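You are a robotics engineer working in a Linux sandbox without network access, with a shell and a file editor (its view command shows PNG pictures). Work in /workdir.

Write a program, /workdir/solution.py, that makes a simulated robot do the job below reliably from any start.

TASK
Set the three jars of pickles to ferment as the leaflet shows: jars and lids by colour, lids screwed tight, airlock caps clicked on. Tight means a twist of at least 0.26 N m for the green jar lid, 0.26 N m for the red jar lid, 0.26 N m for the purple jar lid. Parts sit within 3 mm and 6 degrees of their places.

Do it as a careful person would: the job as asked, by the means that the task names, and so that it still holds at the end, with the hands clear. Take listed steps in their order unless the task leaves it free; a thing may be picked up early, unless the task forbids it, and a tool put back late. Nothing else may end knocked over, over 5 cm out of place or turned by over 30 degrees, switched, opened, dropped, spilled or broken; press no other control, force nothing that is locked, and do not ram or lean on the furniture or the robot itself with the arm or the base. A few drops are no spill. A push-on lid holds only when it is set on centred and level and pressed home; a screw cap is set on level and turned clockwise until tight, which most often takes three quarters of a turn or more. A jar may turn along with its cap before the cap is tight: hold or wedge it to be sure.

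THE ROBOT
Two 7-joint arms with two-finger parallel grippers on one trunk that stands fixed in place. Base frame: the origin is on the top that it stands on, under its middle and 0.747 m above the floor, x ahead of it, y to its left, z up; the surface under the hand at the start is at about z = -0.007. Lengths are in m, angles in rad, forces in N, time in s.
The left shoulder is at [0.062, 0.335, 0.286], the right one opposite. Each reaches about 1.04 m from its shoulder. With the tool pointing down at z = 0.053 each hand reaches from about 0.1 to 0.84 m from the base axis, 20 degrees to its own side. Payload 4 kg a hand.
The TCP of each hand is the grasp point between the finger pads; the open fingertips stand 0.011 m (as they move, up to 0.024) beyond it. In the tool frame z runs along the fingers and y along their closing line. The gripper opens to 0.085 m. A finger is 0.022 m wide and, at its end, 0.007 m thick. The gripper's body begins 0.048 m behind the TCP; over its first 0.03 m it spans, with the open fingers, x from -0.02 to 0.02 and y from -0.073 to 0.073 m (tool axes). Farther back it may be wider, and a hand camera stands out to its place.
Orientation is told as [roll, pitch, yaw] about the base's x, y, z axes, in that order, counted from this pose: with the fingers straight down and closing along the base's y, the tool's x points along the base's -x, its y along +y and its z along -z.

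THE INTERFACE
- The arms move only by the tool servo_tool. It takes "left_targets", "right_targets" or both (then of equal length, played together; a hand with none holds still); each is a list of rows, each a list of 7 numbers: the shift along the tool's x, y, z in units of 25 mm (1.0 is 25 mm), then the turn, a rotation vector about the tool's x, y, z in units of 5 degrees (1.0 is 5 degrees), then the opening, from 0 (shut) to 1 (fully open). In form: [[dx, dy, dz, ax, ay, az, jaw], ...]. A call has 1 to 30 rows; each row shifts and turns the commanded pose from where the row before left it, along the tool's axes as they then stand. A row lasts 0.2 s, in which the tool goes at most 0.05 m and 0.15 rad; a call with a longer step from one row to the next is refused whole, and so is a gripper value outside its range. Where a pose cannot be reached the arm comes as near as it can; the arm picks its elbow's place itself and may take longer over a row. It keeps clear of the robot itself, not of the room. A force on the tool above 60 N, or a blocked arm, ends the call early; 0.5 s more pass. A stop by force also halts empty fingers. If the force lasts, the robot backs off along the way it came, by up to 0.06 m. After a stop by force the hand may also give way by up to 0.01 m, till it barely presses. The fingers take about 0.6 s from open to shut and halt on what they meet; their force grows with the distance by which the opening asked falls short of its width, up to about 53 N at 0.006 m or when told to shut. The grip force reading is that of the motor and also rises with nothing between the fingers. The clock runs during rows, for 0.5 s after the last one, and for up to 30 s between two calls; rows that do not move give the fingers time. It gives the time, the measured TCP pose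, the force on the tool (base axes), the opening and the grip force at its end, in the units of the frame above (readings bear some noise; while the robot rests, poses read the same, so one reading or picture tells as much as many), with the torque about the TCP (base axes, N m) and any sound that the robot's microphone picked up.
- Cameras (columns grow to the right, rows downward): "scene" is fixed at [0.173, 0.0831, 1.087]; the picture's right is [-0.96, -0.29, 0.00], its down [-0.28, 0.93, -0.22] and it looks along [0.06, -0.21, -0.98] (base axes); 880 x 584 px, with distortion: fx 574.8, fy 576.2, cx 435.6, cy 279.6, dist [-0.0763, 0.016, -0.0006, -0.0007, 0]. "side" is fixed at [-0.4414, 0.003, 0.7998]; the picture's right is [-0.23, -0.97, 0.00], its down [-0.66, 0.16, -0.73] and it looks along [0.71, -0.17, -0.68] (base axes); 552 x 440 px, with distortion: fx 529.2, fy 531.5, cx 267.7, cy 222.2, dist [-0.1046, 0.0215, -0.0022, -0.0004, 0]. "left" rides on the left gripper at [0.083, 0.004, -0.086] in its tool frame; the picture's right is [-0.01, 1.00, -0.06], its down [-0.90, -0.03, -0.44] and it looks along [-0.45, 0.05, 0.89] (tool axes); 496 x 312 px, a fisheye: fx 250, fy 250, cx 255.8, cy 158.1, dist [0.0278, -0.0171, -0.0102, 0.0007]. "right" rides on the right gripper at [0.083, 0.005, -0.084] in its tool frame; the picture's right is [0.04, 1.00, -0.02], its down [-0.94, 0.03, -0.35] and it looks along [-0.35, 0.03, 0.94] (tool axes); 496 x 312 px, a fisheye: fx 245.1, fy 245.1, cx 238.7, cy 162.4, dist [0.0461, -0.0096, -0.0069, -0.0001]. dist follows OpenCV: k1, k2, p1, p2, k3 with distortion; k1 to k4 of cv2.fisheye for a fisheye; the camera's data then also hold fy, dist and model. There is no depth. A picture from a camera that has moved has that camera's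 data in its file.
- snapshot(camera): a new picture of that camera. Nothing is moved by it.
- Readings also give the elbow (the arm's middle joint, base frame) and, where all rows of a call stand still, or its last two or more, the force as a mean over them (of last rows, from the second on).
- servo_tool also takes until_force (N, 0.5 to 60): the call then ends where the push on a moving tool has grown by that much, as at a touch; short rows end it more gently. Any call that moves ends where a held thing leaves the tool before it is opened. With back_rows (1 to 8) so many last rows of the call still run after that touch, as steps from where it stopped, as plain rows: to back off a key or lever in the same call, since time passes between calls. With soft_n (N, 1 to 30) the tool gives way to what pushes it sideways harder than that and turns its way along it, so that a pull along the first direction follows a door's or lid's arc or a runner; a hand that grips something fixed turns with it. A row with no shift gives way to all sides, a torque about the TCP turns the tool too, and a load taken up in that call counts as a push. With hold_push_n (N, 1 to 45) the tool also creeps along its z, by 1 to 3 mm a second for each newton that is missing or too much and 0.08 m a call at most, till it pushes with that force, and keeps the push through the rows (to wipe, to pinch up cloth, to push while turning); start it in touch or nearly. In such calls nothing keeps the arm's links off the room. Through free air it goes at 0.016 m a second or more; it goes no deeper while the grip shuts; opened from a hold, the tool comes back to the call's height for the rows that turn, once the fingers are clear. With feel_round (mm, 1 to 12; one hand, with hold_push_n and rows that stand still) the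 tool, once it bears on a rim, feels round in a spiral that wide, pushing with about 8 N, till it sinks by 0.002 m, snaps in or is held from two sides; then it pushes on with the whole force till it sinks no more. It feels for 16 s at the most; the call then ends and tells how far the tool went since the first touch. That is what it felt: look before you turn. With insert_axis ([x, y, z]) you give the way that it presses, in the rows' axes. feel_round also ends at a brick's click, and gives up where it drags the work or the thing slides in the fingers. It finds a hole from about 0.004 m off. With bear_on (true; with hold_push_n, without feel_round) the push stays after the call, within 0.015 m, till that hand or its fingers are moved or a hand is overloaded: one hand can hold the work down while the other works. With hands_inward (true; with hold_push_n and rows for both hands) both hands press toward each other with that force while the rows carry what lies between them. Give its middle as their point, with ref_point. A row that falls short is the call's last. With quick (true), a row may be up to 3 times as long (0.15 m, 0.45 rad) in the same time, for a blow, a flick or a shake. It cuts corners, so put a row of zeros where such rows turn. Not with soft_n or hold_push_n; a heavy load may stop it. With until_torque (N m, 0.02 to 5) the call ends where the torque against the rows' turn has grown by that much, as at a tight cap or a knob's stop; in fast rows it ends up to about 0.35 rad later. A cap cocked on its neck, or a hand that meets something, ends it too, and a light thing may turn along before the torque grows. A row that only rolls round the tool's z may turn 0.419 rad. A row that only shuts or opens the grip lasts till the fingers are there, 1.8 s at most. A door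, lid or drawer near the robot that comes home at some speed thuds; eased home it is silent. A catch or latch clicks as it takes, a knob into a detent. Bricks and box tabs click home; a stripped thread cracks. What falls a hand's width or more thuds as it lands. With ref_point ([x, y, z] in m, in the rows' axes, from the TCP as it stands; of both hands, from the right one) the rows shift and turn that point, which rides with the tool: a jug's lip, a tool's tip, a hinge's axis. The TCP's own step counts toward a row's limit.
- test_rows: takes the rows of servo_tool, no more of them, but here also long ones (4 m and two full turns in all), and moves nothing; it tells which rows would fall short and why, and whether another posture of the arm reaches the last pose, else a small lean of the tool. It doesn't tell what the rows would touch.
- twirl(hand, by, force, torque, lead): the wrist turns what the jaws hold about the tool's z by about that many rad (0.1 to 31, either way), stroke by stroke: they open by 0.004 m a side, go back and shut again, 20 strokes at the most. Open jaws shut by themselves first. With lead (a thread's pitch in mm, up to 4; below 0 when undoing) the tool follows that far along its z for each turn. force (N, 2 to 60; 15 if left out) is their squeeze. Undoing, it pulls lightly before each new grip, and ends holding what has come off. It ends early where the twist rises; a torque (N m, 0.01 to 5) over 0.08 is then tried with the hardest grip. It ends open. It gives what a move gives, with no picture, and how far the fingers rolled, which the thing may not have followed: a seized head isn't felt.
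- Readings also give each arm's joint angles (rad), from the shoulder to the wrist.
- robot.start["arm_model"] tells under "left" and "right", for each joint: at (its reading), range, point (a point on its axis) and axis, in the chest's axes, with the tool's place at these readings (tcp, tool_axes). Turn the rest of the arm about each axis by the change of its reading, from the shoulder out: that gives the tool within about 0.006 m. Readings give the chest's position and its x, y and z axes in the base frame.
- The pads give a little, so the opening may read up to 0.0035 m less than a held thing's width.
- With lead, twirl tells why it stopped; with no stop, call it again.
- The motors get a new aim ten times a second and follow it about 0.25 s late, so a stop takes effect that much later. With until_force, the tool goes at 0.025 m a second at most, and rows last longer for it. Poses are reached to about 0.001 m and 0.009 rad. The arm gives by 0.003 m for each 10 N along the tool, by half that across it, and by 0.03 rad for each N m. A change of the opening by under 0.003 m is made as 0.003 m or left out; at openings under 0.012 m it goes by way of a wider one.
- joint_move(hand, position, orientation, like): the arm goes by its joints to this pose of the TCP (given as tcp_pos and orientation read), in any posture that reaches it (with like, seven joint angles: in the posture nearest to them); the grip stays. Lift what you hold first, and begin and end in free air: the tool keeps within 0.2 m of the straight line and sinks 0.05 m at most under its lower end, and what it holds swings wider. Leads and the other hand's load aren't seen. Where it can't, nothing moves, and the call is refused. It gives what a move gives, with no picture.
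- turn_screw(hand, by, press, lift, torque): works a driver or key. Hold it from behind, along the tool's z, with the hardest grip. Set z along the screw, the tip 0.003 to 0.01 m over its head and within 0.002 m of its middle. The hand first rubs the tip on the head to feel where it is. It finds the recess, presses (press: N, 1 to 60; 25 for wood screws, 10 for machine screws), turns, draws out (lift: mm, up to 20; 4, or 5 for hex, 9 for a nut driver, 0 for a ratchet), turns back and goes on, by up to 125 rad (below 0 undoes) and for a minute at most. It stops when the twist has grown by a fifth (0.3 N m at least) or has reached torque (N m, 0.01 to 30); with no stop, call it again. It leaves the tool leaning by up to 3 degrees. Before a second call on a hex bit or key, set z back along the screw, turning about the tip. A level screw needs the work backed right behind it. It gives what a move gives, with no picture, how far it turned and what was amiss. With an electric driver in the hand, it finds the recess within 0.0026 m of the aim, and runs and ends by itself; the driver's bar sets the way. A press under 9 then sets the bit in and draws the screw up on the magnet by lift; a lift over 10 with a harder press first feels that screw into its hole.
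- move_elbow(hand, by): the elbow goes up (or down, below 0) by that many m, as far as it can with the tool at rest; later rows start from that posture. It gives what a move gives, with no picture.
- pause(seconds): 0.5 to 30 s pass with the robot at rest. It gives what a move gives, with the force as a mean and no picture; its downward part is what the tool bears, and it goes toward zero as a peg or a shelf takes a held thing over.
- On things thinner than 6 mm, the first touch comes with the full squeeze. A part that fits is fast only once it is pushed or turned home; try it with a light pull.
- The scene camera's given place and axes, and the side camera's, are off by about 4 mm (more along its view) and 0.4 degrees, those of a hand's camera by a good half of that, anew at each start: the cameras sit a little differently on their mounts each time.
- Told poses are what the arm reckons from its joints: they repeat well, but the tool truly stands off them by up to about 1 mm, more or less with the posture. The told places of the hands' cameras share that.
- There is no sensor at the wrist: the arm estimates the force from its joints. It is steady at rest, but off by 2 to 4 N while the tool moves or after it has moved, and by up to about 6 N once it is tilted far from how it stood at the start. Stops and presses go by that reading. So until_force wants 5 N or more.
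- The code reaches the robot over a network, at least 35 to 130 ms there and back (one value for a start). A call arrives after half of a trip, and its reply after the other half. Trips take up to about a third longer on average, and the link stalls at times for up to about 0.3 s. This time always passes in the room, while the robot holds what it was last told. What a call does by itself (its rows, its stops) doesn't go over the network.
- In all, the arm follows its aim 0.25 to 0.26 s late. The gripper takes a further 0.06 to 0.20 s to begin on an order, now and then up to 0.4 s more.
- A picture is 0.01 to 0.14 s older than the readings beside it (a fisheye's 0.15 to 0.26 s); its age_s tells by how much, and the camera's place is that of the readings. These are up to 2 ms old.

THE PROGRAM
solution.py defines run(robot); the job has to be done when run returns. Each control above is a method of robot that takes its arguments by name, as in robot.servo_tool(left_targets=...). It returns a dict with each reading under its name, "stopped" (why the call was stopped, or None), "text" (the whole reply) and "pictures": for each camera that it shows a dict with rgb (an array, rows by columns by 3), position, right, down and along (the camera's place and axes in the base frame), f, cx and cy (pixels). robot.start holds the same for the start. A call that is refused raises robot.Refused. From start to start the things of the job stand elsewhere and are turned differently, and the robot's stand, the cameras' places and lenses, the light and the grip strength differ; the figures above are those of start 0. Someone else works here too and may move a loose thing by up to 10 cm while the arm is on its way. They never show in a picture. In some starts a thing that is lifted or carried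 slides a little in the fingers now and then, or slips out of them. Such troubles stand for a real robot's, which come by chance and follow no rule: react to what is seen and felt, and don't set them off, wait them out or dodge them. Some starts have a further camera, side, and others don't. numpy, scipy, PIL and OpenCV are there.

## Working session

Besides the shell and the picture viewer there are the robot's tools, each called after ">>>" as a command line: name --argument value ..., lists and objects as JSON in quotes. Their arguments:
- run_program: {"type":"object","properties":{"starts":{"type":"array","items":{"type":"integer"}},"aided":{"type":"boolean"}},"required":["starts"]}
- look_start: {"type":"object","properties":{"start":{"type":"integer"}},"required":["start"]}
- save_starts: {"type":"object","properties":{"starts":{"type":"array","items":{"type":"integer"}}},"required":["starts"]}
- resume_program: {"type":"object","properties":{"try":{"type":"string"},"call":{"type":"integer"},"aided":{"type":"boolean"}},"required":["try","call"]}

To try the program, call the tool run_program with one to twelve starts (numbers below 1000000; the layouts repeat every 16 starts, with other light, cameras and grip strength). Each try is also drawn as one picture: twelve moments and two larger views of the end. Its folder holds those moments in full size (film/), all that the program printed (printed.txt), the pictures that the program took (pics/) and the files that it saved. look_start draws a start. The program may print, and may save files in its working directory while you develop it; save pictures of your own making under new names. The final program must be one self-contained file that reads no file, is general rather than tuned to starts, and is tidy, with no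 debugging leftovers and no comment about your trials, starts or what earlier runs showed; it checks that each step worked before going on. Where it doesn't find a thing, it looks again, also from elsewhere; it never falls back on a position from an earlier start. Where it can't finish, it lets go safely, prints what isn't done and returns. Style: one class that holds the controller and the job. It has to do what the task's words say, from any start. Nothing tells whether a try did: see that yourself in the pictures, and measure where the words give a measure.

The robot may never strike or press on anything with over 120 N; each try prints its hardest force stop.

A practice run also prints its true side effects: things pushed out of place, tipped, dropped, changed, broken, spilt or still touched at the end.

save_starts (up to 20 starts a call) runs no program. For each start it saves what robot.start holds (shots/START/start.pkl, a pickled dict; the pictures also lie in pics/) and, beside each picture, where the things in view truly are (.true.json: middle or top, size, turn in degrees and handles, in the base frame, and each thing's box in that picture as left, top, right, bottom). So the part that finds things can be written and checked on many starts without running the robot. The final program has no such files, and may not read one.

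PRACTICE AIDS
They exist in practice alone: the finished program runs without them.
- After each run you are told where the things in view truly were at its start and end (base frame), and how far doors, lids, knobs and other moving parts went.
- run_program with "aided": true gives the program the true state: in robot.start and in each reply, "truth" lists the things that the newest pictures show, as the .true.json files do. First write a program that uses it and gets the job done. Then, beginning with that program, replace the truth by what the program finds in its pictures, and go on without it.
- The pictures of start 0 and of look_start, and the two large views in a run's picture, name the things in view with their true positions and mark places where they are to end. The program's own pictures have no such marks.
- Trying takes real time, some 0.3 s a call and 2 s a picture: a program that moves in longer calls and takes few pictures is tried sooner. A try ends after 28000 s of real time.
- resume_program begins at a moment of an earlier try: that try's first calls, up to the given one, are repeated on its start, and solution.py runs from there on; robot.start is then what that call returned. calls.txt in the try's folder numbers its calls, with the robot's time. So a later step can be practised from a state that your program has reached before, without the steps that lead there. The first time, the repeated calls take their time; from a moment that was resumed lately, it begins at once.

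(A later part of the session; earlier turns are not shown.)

```bash
cd /workdir && cat src/g_job.py | tail -n +301; cat dev.py; cat ed.py; cat dv.py; cat sum.sh tf.sh
```

```text
        """The holds by which either hand can take a thing, with some things gone and more solids there."""
        options = []
        for hand, hold, spare in itertools.product(self.hands, HOLDS[thing.kind], (0.018, 0.009)):
            held = changed(thing, hold=hold, stance=thing.R)
            angles = grasp_angles(held)
            p, R = grasp_poses(held, angles)
            hover, opening = backed_off(p, R, self.hover_height(thing)), width_of(held) + spare
            solids = [*self.obstacles(hand, [thing, *but]), *more]
            costs = approach_costs(hand.arm, np.linspace(p, hover, 4), R, tool_balls(opening), solids, self.crate.p[2])
            costs += 2 * (distance(np.linspace(p + R @ EYE, solids_of(thing)[0].p, 12), solids).min(0) < 0)
            costs += 0.3 * (angles[:, 1] != 0) + 3 * angles[:, 1] ** 2 + 0.5 * (spare < 0.01) + (hold.lean < 0)
            costs += 0.3 * (hand is not self.hand) + (thing.kind == "jar") * np.abs(wrap(angles[:, 0], np.pi / 2))
            for past in self.tried:
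                costs += (length(past.thing.p - thing.p) < 0.01) * (length((R - past.R).reshape(-1, 9)) < 0.8)
            options += [Record(cost=costs[i], thing=thing, hand=hand, opening=opening, angles=angles[i],
                               hover=hover[i], R=R[i], load=in_tool_axes(held, p[i], R[i]))
                        for i in np.argsort(costs)[:40] if np.isfinite(costs[i])]
        return options

    def plan_pick(self, things, stack=None):
        """The easiest hold of any of these things that leads to the stack, or else to a free spot."""
        choice = Record(cost=np.inf)
        for option in sorted((one for thing in things for one in self.grasp_options(thing)), key=lambda one: one.cost):
            hand, load, but = option.hand, option.load, [option.thing]
            onward = detour = np.inf
            if stack and lean_of(load.R) <= load.hold.lean and option.cost + 0.2 < choice.cost:
                onward = (lean_of(load.R) / 30) ** 2 + self.seat_options(hand, load, stack, but)[0].min()
            if onward > DETOUR and option.cost + DETOUR + 0.5 < choice.cost:
                detour = DETOUR + self.spot_options(hand, load, but)[0].min()
            if option.cost + min(onward, detour) < choice.cost:
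                choice = changed(option, cost=option.cost + min(onward, detour), direct=onward < detour)
        return choice

    def pick(self, plan):
        require(np.isfinite(plan.cost), "no hand can take it")
        self.tried.append(plan)
        self.use(plan.hand)
        hand, thing = self.hand, plan.thing
        self.set_jaws(plan.opening)
        shifts = np.array([-0.04, -0.02, 0.04, 0] if thing.kind == "jar" else [0.06, 0.03, -0.03, 0])
        lookouts = aside(plan.hover, plan.R, shifts[:, None])
        costs = approach_costs(hand.arm, np.linspace(lookouts, plan.hover, 3), np.tile(plan.R, (4, 1, 1)),
                               tool_balls(plan.opening), self.obstacles(hand), self.crate.p[2])
        self.travel(lookouts[(costs + np.arange(4)).argmin()], plan.R)
        views = [self.look()]
        self.glide(plan.hover, plan.R)
        views.append(self.look())
        sightings = [self.measure(views, thing, 0.007, swing) for swing in (0, 9, 90)]
        seen = best(changed(one, score=one.score - 0.04 * doubt) for doubt, one in enumerate(sightings))
        require(seen.support > 0.5 and seen.seen > 0.25, "it is not where it was")
        seen.hold, seen.stance = plan.load.hold, seen.R
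        p, R = grasp_poses(seen, plan.angles)
        hover = backed_off(p, R, plan.hover[2])
        self.glide(backed_off(p, R, hover[2] - 0.01), R)
        self.creep(p, R)
        self.set_jaws(0)
        hand.load, hand.outline = in_tool_axes(seen, self.pose()[0], R), None
        hand.load.p[1] = 0
        require(self.holding(), "the fingers did not close on it")
        self.loose = [other for other in self.loose if other is not thing]
        self.check_load()
        lift = (0.02 if thing.kind == "airlock" else 0.006) * Z
        self.glide(p + lift, speed=0.05)
        self.glide(hover + lift, speed=0.1)
        self.check_load()

    def let_go(self):
        """Opens the fingers just clear of the load and draws them off it."""
        hand = self.hand
        thing = self.carried()
        self.set_jaws(max(self.width(), width_of(thing)) + (0.005 if thing.kind == "press" else 0.014))
        hand.load = None
        self.glide(backed_off(*hand.aim, self.hover_height(thing)), speed=0.08)

    def put_down(self, stack=None):
        """Sets the load on a free spot of the table, if a stack is given on one from which it gets there well."""
        hand = self.hand
        costs, places, axes = self.spot_options(hand, hand.load)
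        require(np.isfinite(costs.min()), "there is no free spot for it")
        rated = []
        for i in np.argsort(costs)[:np.isfinite(costs).sum()]:
            thing = in_base_axes(hand.load, places[i], axes[i])
            onward = self.plan_pick([thing], stack).cost if stack else 0.0
            rated.append(changed(thing, score=-costs[i] - 2 * onward))
            if onward < 1 or len(rated) > (12 if upright(thing) else 80):
                break
        thing = best(rated)
        self.travel(*tool_pose(hand.load, thing.p + HOVER * Z, thing.R))
        self.check_load()
        p, R = tool_pose(hand.load, thing.p, thing.R)
        self.loose.append(thing)
        self.creep(p + 0.012 * Z, R)
        require(self.lower(p) < 4 * MM, "the spot is not free")
        self.let_go()

    # ------------------------------------------------------------ assembling

    def seat_of(self, kind, stack):
        """A stack's next part as it comes to rest there, with how deep it is in by then and in which part."""
        crate, size = self.crate, self.crate.scale * MM
        seat = Record(kind=kind, colour=stack.colour if kind in ("jar", "lid") else None, R=crate.R, scale=crate.scale)
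        if kind == "jar":
            return changed(seat, p=placed(crate, (stack.place, 0, CRATE.floor)), depth=(CRATE.top - CRATE.floor) * size)
        base, top, depth = {"press": (0, JAR.top, JAR.top - JAR.filling), "lid": (0, JAR.top, LID.rests),
                            "airlock": (2, LID.top, AIRLOCK.stem), "cap": (3, AIRLOCK.top, CAP.seat)}[kind]
        return changed(seat, p=placed(stack.parts[base], (top - depth) * Z), depth=depth * size, base=stack.parts[base])

    def sight_seat(self, stack):
        """Brings the load beside its seat and measures both; gives the axes that the load is to have."""
        hand = self.hand
        costs, p, R = self.seat_options(hand, hand.load, stack)
        require(np.isfinite(costs.min()), "the hand can't bring it to its place like this")
        costs += 0.05 * length(postures(hand.arm, p, R)[0] - self.joints())
        p, R = p[costs.argmin()], R[costs.argmin()]
        axes = R @ hand.load.R
        lookout = aside(p + 0.06 * Z, R)
        load = np.vstack([skin(body) for body in solids_of(hand.load)]) @ R.T
        for _ in range(10):
            if distance(lookout + load, self.obstacles(hand)).min() < 0.016:
                lookout = lookout + 0.015 * Z
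        self.travel(lookout, R)
        view = self.check_load()
        base = self.crate if hand.load.kind == "jar" else self.seat_of(hand.load.kind, stack).base
        seen = self.measure([view], base, 0.002, 0)
        if seen.support > 0.55 and seen.seen > 0.2:
            base.p = np.r_[seen.p[:2], base.p[2]]
            base.R = seen.R
        return axes

    def insert(self, stack):
        """Lowers the load into its seat until it rests there, and lets go."""
        hand, kind = self.hand, self.hand.load.kind
        for _ in range(3):
            axes = self.sight_seat(stack)
            seat = self.seat_of(kind, stack)
            p, R = tool_pose(hand.load, seat.p + (seat.depth + 0.012) * Z, axes)
            self.glide(np.r_[p[:2], hand.aim[0][2]], R)
            self.glide(p, R, speed=0.08)
            self.check_load()
            p, R = tool_pose(hand.load, seat.p, axes)
            self.glide(p + (seat.depth + 0.005) * Z, R, speed=0.03)
            short = self.lower(p)
            if short > 0.55 * seat.depth and self.holding():
                self.servo(rest=2, hold_push_n=10, feel_round=3 if kind == "cap" else 5,
                           insert_axis=(-Z @ hand.aim[1]).tolist())
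                p = np.r_[hand.aim[0][:2], p[2]]
                short = self.lower(p)
            if 2 * MM < short < 0.8 * seat.depth:
                short = self.lower(p, 18)
            if short < 3.5 * MM or not self.holding():
                return self.let_go()
            self.glide(hand.aim[0] + 0.06 * Z, speed=0.05)
        raise RuntimeError("it does not go in")

    def inspect(self, seat):
        """Looks at a part's place from above; gives the part if it sits there."""
        hand = self.hand
        R = tool_axes(np.radians(ALL_ROUND), np.zeros(len(ALL_ROUND)))
        over = np.tile(np.r_[seat.p[:2], max(self.hover_height(seat), self.crate.p[2] + 0.165)], (len(R), 1))
        balls, solids = tool_balls(FULL_OPEN), self.obstacles(hand)
        costs = approach_costs(hand.arm, [over, aside(over, R, 0.05)], R, balls, solids, -1)
        choice = (costs + 0.3 * length(postures(hand.arm, over, R)[0] - self.joints())).argmin()
        self.travel(aside(over, R, 0.05)[choice], R[choice])
        part = self.measure([self.look()], seat, 0.004, 6)
        self.glide(np.r_[seat.p[:2], over[0, 2]])
        if part.support < 0.5 or length((part.p - seat.p)[:2]) > 3 * MM:
            return None
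        return changed(part, p=np.r_[part.p[:2], seat.p[2]])

    def screw_tight(self, lid):
        hand = self.hand
        lid.hold, lid.stance = HOLDS["lid"][0], lid.R
        p = grasp_poses(lid, np.zeros(2))[0]
        self.set_jaws(width_of(lid) + 0.014)
        self.creep(p, hand.aim[1])
        hand.load, hand.outline = in_tool_axes(lid, *self.pose()), None
        rolled = 0.0
        for _ in range(3):
            self.now = self.robot.twirl(hand=hand.name, by=13, force=25, torque=TWIST, lead=3)
            hand.aim, hand.opening = self.pose(), self.width()
            rolled += abs(self.now["fingers rolled"])
            tight = "torque asked" in self.now["text"]
            if tight:
                break
        if tight and rolled < np.pi:
            self.now = self.robot.twirl(hand=hand.name, by=-rolled - 1, force=50, lead=-3)
            hand.aim = self.pose()
            self.set_jaws(0)
            raise RuntimeError("it sits cocked on the neck")
        self.let_go()
        require(tight, "it did not get tight")
        lid.p = lid.p - (LID.tight - LID.rests) * lid.scale * MM * Z

    def press_home(self, part, force):
        """Presses on a part's top with the fingertips; tells how far it then stands above its place."""
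        self.set_jaws(0.013)
        over = self.hand.aim[0]
        proud = self.lower(np.r_[part.p[:2], top_of(part) + fingertip(0.013)], force)
        self.glide(over, speed=0.08)
        return proud

    def fasten(self, part):
        if part.kind == "lid":
            self.screw_tight(part)
        if part.kind == "airlock":
            require(any(self.press_home(part, force) < 2.5 * MM for force in (20, 40)), "it does not go home")
        if part.kind == "cap":
            for force in (32, 46):
                if not self.snaps:
                    self.press_home(part, force)
            require(self.snaps, "it did not click")

    def fetch(self, kind, stack):
        """Brings a loose part to the stack, by way of a free spot or after clearing round it where need be."""
        for _ in range(5):
            things = [thing for thing in self.loose if thing.kind == kind and thing.colour in (None, stack.colour)]
            require(things, "it was not found")
            plan = self.plan_pick(things, stack)
            if np.isinf(plan.cost):
                self.pick(self.plan_pick([other for other in self.loose if other.kind in HOLDS and any(
                    0 < length(other.p - thing.p) < 0.13 and self.grasp_options(thing, [other]) for thing in things)]))
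                self.put_down()
                continue
            self.pick(plan)
            if plan.direct:
                return self.insert(stack)
            self.put_down(stack)
        raise RuntimeError("it can't be taken in a way that leads to its place")

    def make_room(self):
        """Moves those parts away from the crate that the jars would box in."""
        jars = [thing for thing in self.loose if thing.kind == "jar"]
        filled = all_solids(self.seat_of("jar", stack) for stack in self.stacks)
        for thing in list(self.loose):
            if thing.kind in ("jar", "stand") or distance(thing.p, filled) > 0.08:
                continue
            now, later = (min([option.cost for option in options], default=np.inf)
                          for options in (self.grasp_options(thing), self.grasp_options(thing, jars, filled)))
            if later > max(now + 0.5, 2.5):
                plan = self.plan_pick([thing])
                if np.isfinite(plan.cost):
                    self.pick(plan)
                    self.put_down()

    def install(self, kind, stack, again):
        """Brings the stack's next part, unless an earlier go has left it in place, and fastens it."""
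        if self.unsure:
            self.empty_hand()
        part = self.inspect(self.seat_of(kind, stack)) if again else None
        if not part:
            if self.unsure:
                self.take_stock()
            if kind == "jar":
                self.make_room()
            self.snaps = 0
            self.fetch(kind, stack)
            part = self.inspect(self.seat_of(kind, stack))
        require(part, "it does not sit in its place")
        self.fasten(part)
        stack.parts.append(part)

    # ------------------------------------------------------------ the whole job

    def attempt(self, what, step, *arguments):
        """Runs a step and tells whether it went well; a trouble is reported."""
        try:
            step(*arguments)
        except (RuntimeError, self.robot.Refused) as trouble:
            print(f"{what}: {trouble}")
            self.unsure = True
            return False
        return True

    def empty_hand(self):
        """Sets down what the working hand holds, on a free spot if it can, and draws the hand up from the work."""
        hand = self.hand
        for _ in range(3):
            if self.holding():
                self.servo(hand.aim[0] + 0.05 * Z, speed=0.05)
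                self.attempt(f"setting the {hand.load.kind} down", self.put_down)
        if self.holding():
            self.lower(np.r_[hand.aim[0][:2], self.crate.p[2]])
        if hand.load:
            self.let_go()
        self.servo(backed_off(*hand.aim, max(hand.aim[0][2] + 0.01, self.crate.p[2] + 0.12)), speed=0.08)

    def prepare(self):
        views = self.find_crate()
        for self.hand in self.hands:
            self.draw_back(-0.04 * self.crate.R[:, 1])
        for self.hand in self.hands[::-1]:
            self.park()
        self.leaflet = find_leaflet(views[1:] + [self.look_far("scene")], self.crate)
        self.stacks = [Record(colour=colour, place=CRATE.pitch * (i - 1), parts=[])
                       for i, colour in enumerate(self.crate.colours)]

    def withdraw(self):
        self.empty_hand()
        self.park()

    def work(self):
        if any(self.attempt("getting ready", self.prepare) for _ in range(2)):
            for (stage, kind), stack, go in itertools.product(enumerate(HOLDS), self.stacks, range(5)):
                if len(stack.parts) == stage:
                    self.attempt(f"{stack.colour} jar, {kind}", self.install, kind, stack, go > 0)
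            self.attempt("withdrawing", self.withdraw)
        done = {stack.colour: len(stack.parts) for stack in self.stacks}
        for colour in COLOURS:
            left = list(HOLDS)[done.get(colour, 0):]
            print(f"{colour} jar: " + ("not done: " + ", ".join(left) if left else "done"))


def run(robot):
    PickleBatch(robot).work()


# ---- development wrapper
import pickle, sys, traceback, time
np.set_printoptions(precision=1, suppress=True, linewidth=200)
KIND={'cucumber pickle jar':('jar','green'),'pepper pickle jar':('jar','red'),'cabbage pickle jar':('jar','purple'),'pickle press':('press',None),'airlock':('airlock',None),'airlock cap':('cap',None),'green jar lid':('lid','green'),'red jar lid':('lid','red'),'purple jar lid':('lid','purple'),'airlock stand':('stand',None)}
SH=dict(jar=JAR,press=PRESS,airlock=AIRLOCK,cap=CAP,lid=LID,stand=STAND,crate=CRATE)
DEBUG=[];TR=[];VIEWS=[];EV=[]
_print=print
def print(*a): TR.append('!! '+' '.join(map(str,a)));_print(*a)
def tr(*a): TR.append(' '.join(map(str,a)))
class Spy:
    def __init__(s,r): s.r=r;s.start=r.start;s.Refused=r.Refused;s.n=0
    def __getattr__(s,name):
        def f(**k):
            try: x=getattr(s.r,name)(**k)
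            except s.Refused as e: tr('REFUSED',name,e,{a:np.round(b,3).tolist() for a,b in k.items() if a in('position','like')});raise
            s.n+=1
            if name=='snapshot': s.snap=x;return x
            if name=='test_rows': tr(s.n,name,x['text'][:300]);return x
            h=k.get('hand') or ('left' if 'left_targets' in k else 'right' if 'right_targets' in k else s.job.hand.name)
            ex=[l.split('; the commanded')[0][:220] for l in x['text'].split('\n') if not l.startswith(('t:','left_','right_','chest','stopped:')) and 'allow a turn' not in l]
            if name!='pause' or ex: tr(f"  {s.n} t{x['t']} {name[:5]} {h[0]}",np.array(x[h+'_tcp_pos'])*1e3,'F',np.array(x[h+'_wrist_force']),'w%.1f'%(x[h+'_grip_width']*1e3),*[f'{a}={b}' for a,b in k.items() if np.isscalar(b) and a!='hand'],*(['dq%.2f'%np.abs(np.subtract(k['like'],x[h+'_joint angles'])).max()] if 'like' in k else []),*ex)
            return x
        return f
def desc(t,truth=None):
    c=placed(t,SH[t.kind].top/2*Z);s=f"{t.kind} {c*1e3} tilt{np.degrees(t.R[:2,2])} yaw{np.degrees(heading(t.R[:,0])):.1f} sc{getattr(t,'apparent',t.scale):.3f} su{getattr(t,'support',0):.2f} se{getattr(t,'seen',0):.2f}"
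    T=[x for x in truth or [] if KIND.get(x['name'],[0])[0]==t.kind]
    if T: x=min(T,key=lambda x:length(x['centre']-c));s+=f" | err{(c-x['centre'])*1e3} tilt{x['tilt']} yaw{x['yaw']}"
    return s
def logged(name):
    g=globals()[name]
    def f(views,thing,*a,**k):
        r=g(views,thing,*a,**k)
        if sys._getframe(1).f_code.co_name=='examined': return r
        vs=views if isinstance(views,list) else [views]
        EV.append((name,sys._getframe(2+(name=='measure_held')).f_code.co_name.replace('<listcomp>','pick'),[(v.id,np.packbits(v.free>0)) for v in vs],thing,a,r))
        tr('   ',name,len(EV)-1,[v.id for v in vs],desc(r,VIEWS[vs[-1].id]['truth']),'moved',(r.p-thing.p)*1e3,*(['mount',r.mount*1e3] if name=='measure_crate' else []));return r
    globals()[name]=f
for n in('measure','measure_held','measure_crate'): logged(n)
_find_loose=find_loose
def find_loose(views,crate,fixed):
    EV.append(('detect',[(v.id,v.p,v.R) for v in views],crate,fixed[0],[Record(parts=pickle.loads(pickle.dumps(fixed[1:])))]))
    out=_find_loose(views,crate,fixed)
    for o in out: tr('    found',o.colour,desc(o,[t for v in views for t in VIEWS[v.id]['truth'] or []]),'score%.2f'%o.score)
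    return out
class Dev(PickleBatch):
    def look(s,camera=None):
        v=super().look(camera);c=camera or s.hand.name;x=s.robot.snap;v.id=len(VIEWS)
        VIEWS.append(dict(view={k:a for k,a in vars(v).items() if k not in('tone','free')},free=np.packbits(v.free>0),png=cv2.imencode('.png',x['pictures'][c]['rgb'])[1],truth=x.get('truth'),cam=c,tag=sys._getframe(1).f_code.co_name+'<'+sys._getframe(2).f_code.co_name,pose=s.pose(),mount=s.hand.mount,call=s.robot.n))
        return v
    def look_far(s,c):
        v=super().look_far(c);VIEWS[v.id]['free']=np.packbits(v.free>0);return v
    def pick(s,p):
        tr('PICK',p.thing.kind,p.thing.colour,p.thing.p*1e3,p.hand.name,np.degrees(p.angles),'cost%.1f'%p.cost,'direct' if p.direct else 'DETOUR');return super().pick(p)
    def lower(s,*a,**k):
        r=super().lower(*a,**k);tr('    short %.1f'%(r*1e3),sys._getframe(1).f_code.co_name,*a[1:]);return r
    def check_load(s):
        b=s.hand.load;v=super().check_load();a=s.hand.load
        tr('    LOAD' if a is b else '    SLID %s %s'%((a.p-b.p)*1e3,np.degrees(rotvec(a.R@b.R.T))),desc(s.carried(),VIEWS[v.id]['truth']));return v
    def inspect(s,seat):
        r=super().inspect(seat);tr('    INSPECT',seat.kind,r and (r.p-seat.p)*1e3);return r
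def run(robot):
    spy=Spy(robot);job=spy.job=Dev(spy);t=time.process_time()
    try: job.work()
    except Exception: print(traceback.format_exc()[-900:])
    finally:
        open('trace.txt','w').write('\n'.join(TR)+'\n');pickle.dump((VIEWS,EV),open('log.pkl','wb'))
        _print('parts',[len(k.parts) for k in job.stacks],'calls',spy.n,'pics',len(VIEWS),'cpu %.0f'%(time.process_time()-t))

_route=route
def route(*a):
    r=_route(*a)
    if not r: tr('!! no route',a[-2:])
    return r
def sub(f,a,b,n=1):
    f='/workdir/src/'+f+'.py' if '.' not in f else f
    s=open(f).read();assert s.count(a)>=1 and (n==0 or s.count(a)==n),(f,s.count(a),a);open(f,'w').write(s.replace(a,b))
def cut(f,a,b,new):
    f='/workdir/src/'+f+'.py' if '.' not in f else f
    s=open(f).read();i=s.index(a);j=s.index(b,i+1) if b else len(s);open(f,'w').write(s[:i]+new+s[j:])
from sol import *
import pickle,glob,time,sys,json,os
from mont import mont
np.set_printoptions(precision=3,suppress=True,linewidth=170)
def Rof(o): return Rotation.from_euler('xyz',o).as_matrix()@TOOL_DOWN
def oldlog(path):
    out=[]
    for tag,cam,r,last in pickle.load(open(path,'rb')):
        v=make_view(r['pictures'][cam]);v.rgb=r['pictures'][cam]['rgb'];v.truth=r.get('truth');v.cam=cam;v.tag=tag
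        if cam in('left','right'): v.tool_R=Rof(last[cam+'_orientation']);v.tool_p=np.array(last[cam+'_tcp_pos']);v.w=last[cam+'_grip_width']
        out.append(v)
    return out
def draw(v,things,half=60,zoom=3,centre=None,whole=False):
    if not isinstance(things,(list,tuple)): things=[things]
    im=cv2.resize(np.ascontiguousarray((v.rgb[...,::-1]*(0.6+0.4*v.free[...,None])).astype(np.uint8)),None,fx=zoom,fy=zoom,interpolation=cv2.INTER_CUBIC)
    for t in things[::-1]:
        px=project(v,placed(t,outline(t,v)[:,:3]))
        for q in px: cv2.circle(im,tuple(int(x) for x in np.round((np.clip(q,-999,3000)+.5)*zoom-.5)),1,(0,0,255),-1)
    if whole: return im
    c=px.mean(0) if centre is None else project(v,centre)
    return cv2.getRectSubPix(im,(int(2*half*zoom),)*2,tuple(float(x) for x in np.round(np.clip(c,0,v.rgb.shape[1::-1])*zoom)))
KIND={'cucumber pickle jar':('jar','green'),'pepper pickle jar':('jar','red'),'cabbage pickle jar':('jar','purple'),'pickle press':('press',None),'airlock':('airlock',None),'airlock cap':('cap',None),'green jar lid':('lid','green'),'red jar lid':('lid','red'),'purple jar lid':('lid','purple'),'airlock stand':('stand',None)}
def true_things(T,scale):
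    out=[]
    for t in T or []:
        if t['name'] in KIND:
            k,c=KIND[t['name']];H=dict(jar=JAR,press=PRESS,airlock=AIRLOCK,cap=CAP,lid=LID,stand=STAND)[k].top*scale*MM
            out.append(Record(kind=k,colour=c,p=np.array(t['centre'])-Z*H/2,R=about(Z,np.radians(t['yaw'])),scale=scale,tilt=t['tilt'],raw=t))
    return out
def start_views(i):
    st=pickle.load(open(f'shots/{i}/start.pkl','rb'));A={h:arm_model(st,h) for h in('left','right')};V={}
    for c,pic in st['pictures'].items():
        v=make_view(pic);v.rgb=pic['rgb']
        v=masked(v,trunk_solids(A.values()))
        for h in A:
            if h==c: b=hand_balls(st[h+'_grip_width']);b=b[b[:,3]<.02];hide_balls(v,st[h+'_tcp_pos']+b[:,:3]@Rof(st[h+'_orientation']).T,b[:,3])
            else: v=masked(v,arm_solids(A[h],np.array(st[h+'_joint angles'])))
        V[c]=v
    return st,V
def load(run):
    V,EV=pickle.load(open(f'/workdir/runs/{run}/log.pkl','rb'));return V,EV
def getview(V,i,free=None,p=None,R=None):
    e=V[i];rgb=cv2.imdecode(e['png'],1);v=Record(**e['view']);v.rgb=rgb;v.cam=e['cam'];v.tag=e['tag'];v.truth=e['truth']
    v.tone=np.log(cv2.GaussianBlur(rgb.astype(np.float32),(0,0),.7)+14)@TO_TONE
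    v.free=np.unpackbits(e['free'] if free is None else free)[:rgb.shape[0]*rgb.shape[1]].reshape(rgb.shape[:2]).astype(np.float32)
    if p is not None: v.p,v.R=p,R
    return v
def surveys(run):
    V,EV=load(run)
    return [Record(views=[getview(V,i,None,p,R) for i,p,R in e[1]],crate=e[2],leaflet=e[3],stacks=e[4],run=run) for e in EV if e[0]=='detect']
def survey_truth(S):
    out=[]
    for v in S.views[::-1]:
        for t in true_things(v.truth,S.crate.scale):
            if all(o.kind!=t.kind or length(o.p-t.p)>.015 for o in out): out.append(t)
    return out
for d in runs/$1; do echo "== $d"; grep -h 'PICK\|short.*insert\|feel_round\|!!\|SLID' $d/trace.txt | grep -v ': done\|no route (0.018' | sed -e 's/PICK \([a-z]*\) .*\(left\|right\).*\(direct\|DETOUR\)/\n\1 \2 \3:/' -e 's/ *short \(.*\) insert/\1/' -e 's/.*feel_round.*touch: \(\[[^]]*\]\).*/FEEL\1/' -e 's/ *\(SLID [^]]*\][^]]*\]\).*/\1/' -e 's/  */ /g' -e 's/0\.00\([0-9]\)\([0-9]\)/\1.\2/g' | tr '\n' ' ' | sed -e 's/  \([a-z]* \(left\|right\)\)/\n\1/g' | grep 'FEEL\|SLID\|!!' | cut -c1-330; done
sed -e 's/stopped in row \([0-9]*\) ([a-z]* hand): the force on the tool changed by as much as was asked/STOP/' -e 's/until_force/uf/' -e 's/  */ /g' -e 's/\[ /[/g' | cut -c1-${1:-200}
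```

```bash
cd /workdir && rm -rf src_bak3 && cp -r src src_bak3 && cat s3.py s8.py s6.py d4.py; cat s9.py; ls runs | tail -30; df -h . | tail -1
```

```text
from dv import *
from collections import defaultdict
res=defaultdict(list)
for run in sorted(glob.glob('runs/'+sys.argv[1])):
    V,EV=load(run[5:]);first=None
    for k,e in enumerate(EV):
        if e[0]!='measure_held': continue
        i=e[2][0][0];v=getview(V,i,e[2][0][1]);p,R=V[i]['pose'];th=e[3]
        if e[1]=='pick' and EV[k-1][0]!='measure_held': o=in_tool_axes(e[5],p,R);continue
        b=in_base_axes(o,p,R);g=lambda t:placed(t,t.hold.middle*Z)
        a=fit([v],b,[0.0003,0.0003,0.003,0,0,0,0.015],widths=(5,3,2,2))
        a2=fit([v],b,[0.0002,0.0002,0.003,0,0,0,0.0],widths=(5,3,2,2))
        n=fit([v],b,[0.002, 0.0003, 0.002, 0.005, 0.03, 0.005, 0],widths=(3,2,2),axes=v.tool_R)
        res[th.kind].append((run[-2:],k,(g(a)-g(b))@R*1e3,(g(a2)-g(b))@R*1e3,(g(n)-g(b))@R*1e3,b.support,a.support,a2.support,n.support,np.degrees(rotvec(n.R@b.R.T)@R)[1]))
for kind,r in res.items():
    print(kind,len(r))
    for j in (2,3,4):
        d=np.array([x[j] for x in r]);print('  pct 2/50/98',np.percentile(d,[2,50,98],axis=0).T.round(1).tolist())
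    print('  n-a support',np.percentile([x[8]-x[6] for x in r],[2,50,98,100]).round(2),'a/b',np.percentile([x[6]/x[5] for x in r],[0,2,50]).round(2),'rot',np.percentile([x[9] for x in r],[0,2,98,100]).round(1))
    for x in r:
        if abs(x[2][2])>1.6 or x[8]-x[6]>.12: print('    ',x[0],x[1],x[2].round(1),x[3].round(1),x[4].round(1),np.round(x[5:],2))
from dv import *;import sol
old=sol.cap_outline
def mk(ring,hole,sil=1,n=6):
    def f(thing,eye):
        return np.vstack([old(thing,eye)[:999*sil]]+[circle(hole,CAP.top,n,DARK)+np.r_[c,np.zeros(6)] for c in circle(ring,0,6)[:,:3]])
    return f
sol.SYMMETRY['cap']=60
data=[]
for run in sorted(glob.glob('runs/01[12]*')):
    V,EV=load(run[5:])
    for k,e in enumerate(EV):
        if e[0]=='measure_held' and e[3].kind=='cap' and EV[k-1][0]=='measure' and EV[k-1][3].kind=='cap':
            m=EV[k-1];vs=[getview(V,i,f) for i,f in m[2]];T=[t for t in true_things(vs[-1].truth,m[3].scale) if t.kind=='cap' and length(t.p-m[5].p)<.01]
            if T and T[0].tilt<10: data.append((run,k,vs,getview(V,*e[2][0]),m[5],T[0],V[e[2][0][0]]['pose']))
out=[]
for run,k,vs,hv,m,T,(p,R) in data:
    sol.OUTLINES['cap']=mk(8.2,1.1,0)
    a=measure(vs,m,.003,90);a2=fit(vs,a,[.003,.003,.002,0,0,.05,.1],widths=(2,2))
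    h=fit([hv],a,[.002,.002,.0002,0,0,.05,.1],widths=(3,2,2))
    sol.OUTLINES['cap']=mk(8.2,1.1,1,8)
    b=measure(vs,m,.003,90)
    f=lambda t:((t.p-T.p)@R*1e3)[:2]
    out.append(np.r_[f(m),f(a),f(b),f(h),((h.p-p)@R*1e3)[1],a.support,b.support,h.support,a2.scale/m.scale*8.2,(a2.p-m.p)[2]*1e3,h.scale/m.scale*8.2])
    if np.abs(out[-1][:8]).max()>2.2: print(run[-10:],k,out[-1].round(1))
out=np.array(out);print(len(out),'\nmean',out.mean(0).round(2),'\nstd ',out.std(0).round(2),'\nmin',out.min(0).round(2))
print('corr x err vs dz',np.corrcoef(out[:,2],out[:,13])[0,1],np.corrcoef(out[:,6]-out[:,2],out[:,13])[0,1])
from dv import *
V,EV=load(sys.argv[1]);ims=[]
for k in sys.argv[2:]:
    e=EV[int(k)]
    ims+=[draw(getview(V,i,f),e[5],zoom=2,whole=True) for i,f in e[2]]
mont(ims,2,0.8)
from dv import *;import sol
from multiprocessing import Pool
def one(run):
  out=[]
  for S in surveys(run):
    T=survey_truth(S);t0=time.time();sol.DEBUG=[];s=run[9:]
    L=find_loose([v for v in S.views if v.cam!='scene'],S.crate,[S.crate,S.leaflet]+[p for k in S.stacks for p in k.parts]);last=None
    for o,vac in sol.DEBUG:
        if not vac or o.kind==last=='stand': continue
        if o.kind!=last: s+=' |'+o.kind[0];last=o.kind;nf=0
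        H=dict(jar=JAR,press=PRESS,airlock=AIRLOCK,cap=CAP,lid=LID,stand=STAND)[o.kind].top;c=placed(o,H/2*Z)
        t=min([t for t in T if t.kind==o.kind] or T,key=lambda t:length(t.raw['centre']-c));d=length(t.raw['centre']-c)*1e3
        if d<8 and t.colour==o.colour:
            dy=abs(np.degrees(wrap(heading(o.R[:,0])-heading(t.R[:,0]),np.pi/2 if o.kind=='jar' else np.pi)))*(o.kind in('jar','press','stand'))
            s+=f' {o.edge*100:.0f}/{o.support*100:.0f}'+(f'(d{d:.0f})' if d>2.5 else '')+(f'(y{dy:.0f})' if dy>4 else '')
        elif nf<1 or o.score>.3: nf+=1;s+=f' X{o.edge*100:.0f}/{o.support*100:.0f}'+('' if upright(o) else 'L')
    out.append(s+' %.0fs'%(time.time()-t0))
  return '\n'.join(out)
if __name__=='__main__':
    cv2.setNumThreads(1)
    for s in Pool(2).imap(one,[os.path.basename(p) for a in sys.argv[1:] for p in sorted(glob.glob('runs/'+a))]): print(s,flush=True)
from dv import *
import re
from collections import defaultdict
res=defaultdict(list)
for run in sorted(glob.glob('runs/'+sys.argv[1])):
    V,EV=load(run[5:]);L=open(run+'/trace.txt').read().split('\n');done=True
    err=lambda l:np.array(re.search(r'err\[(.*?)\]',l).group(1).split(),float) if 'err[' in l else np.full(3,np.nan)
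    for l in L:
        w=l.split()
        if l.startswith('PICK'): kind=w[1];hand='left' if 'left' in l else 'right';done=False
        elif w[:1]==['measure']: be=err(l)
        elif w[:1]==['measure_held']: R=V[int(w[2][1:-1])]['pose'][1]
        elif w[:1]==['LOAD']: le=err(l)
        elif w[:1]==['short'] and 'insert' in l and not done:
            done=True;res[kind].append(np.r_[(le-be)@R,le@R,be@R,float(w[1]),int(run.split('start')[1]),hand=='left'])
for k,r in res.items():
    r=np.array(r);r=r[np.abs(r[:,:9]).max(1)<5];print(k,len(r),'mean',r.mean(0)[:9].round(2),'std',r.std(0)[:9].round(2))
    for x in r[r[:,9]>3.5]: print('     ',x.round(1))
009_start21
009_start22
009_start23
009_start24
009_start25
009_start26
009_start27
010_start0
011_start28
011_start29
011_start30
011_start31
011_start33
011_start36
011_start37
011_start38
011_start40
011_start42
012_start29
012_start32
012_start33
012_start34
012_start35
012_start39
012_start41
012_start43
012_start44
012_start45
012_start46
012_start47
/dev/vda        252G  3.9G   78G   5% /
```

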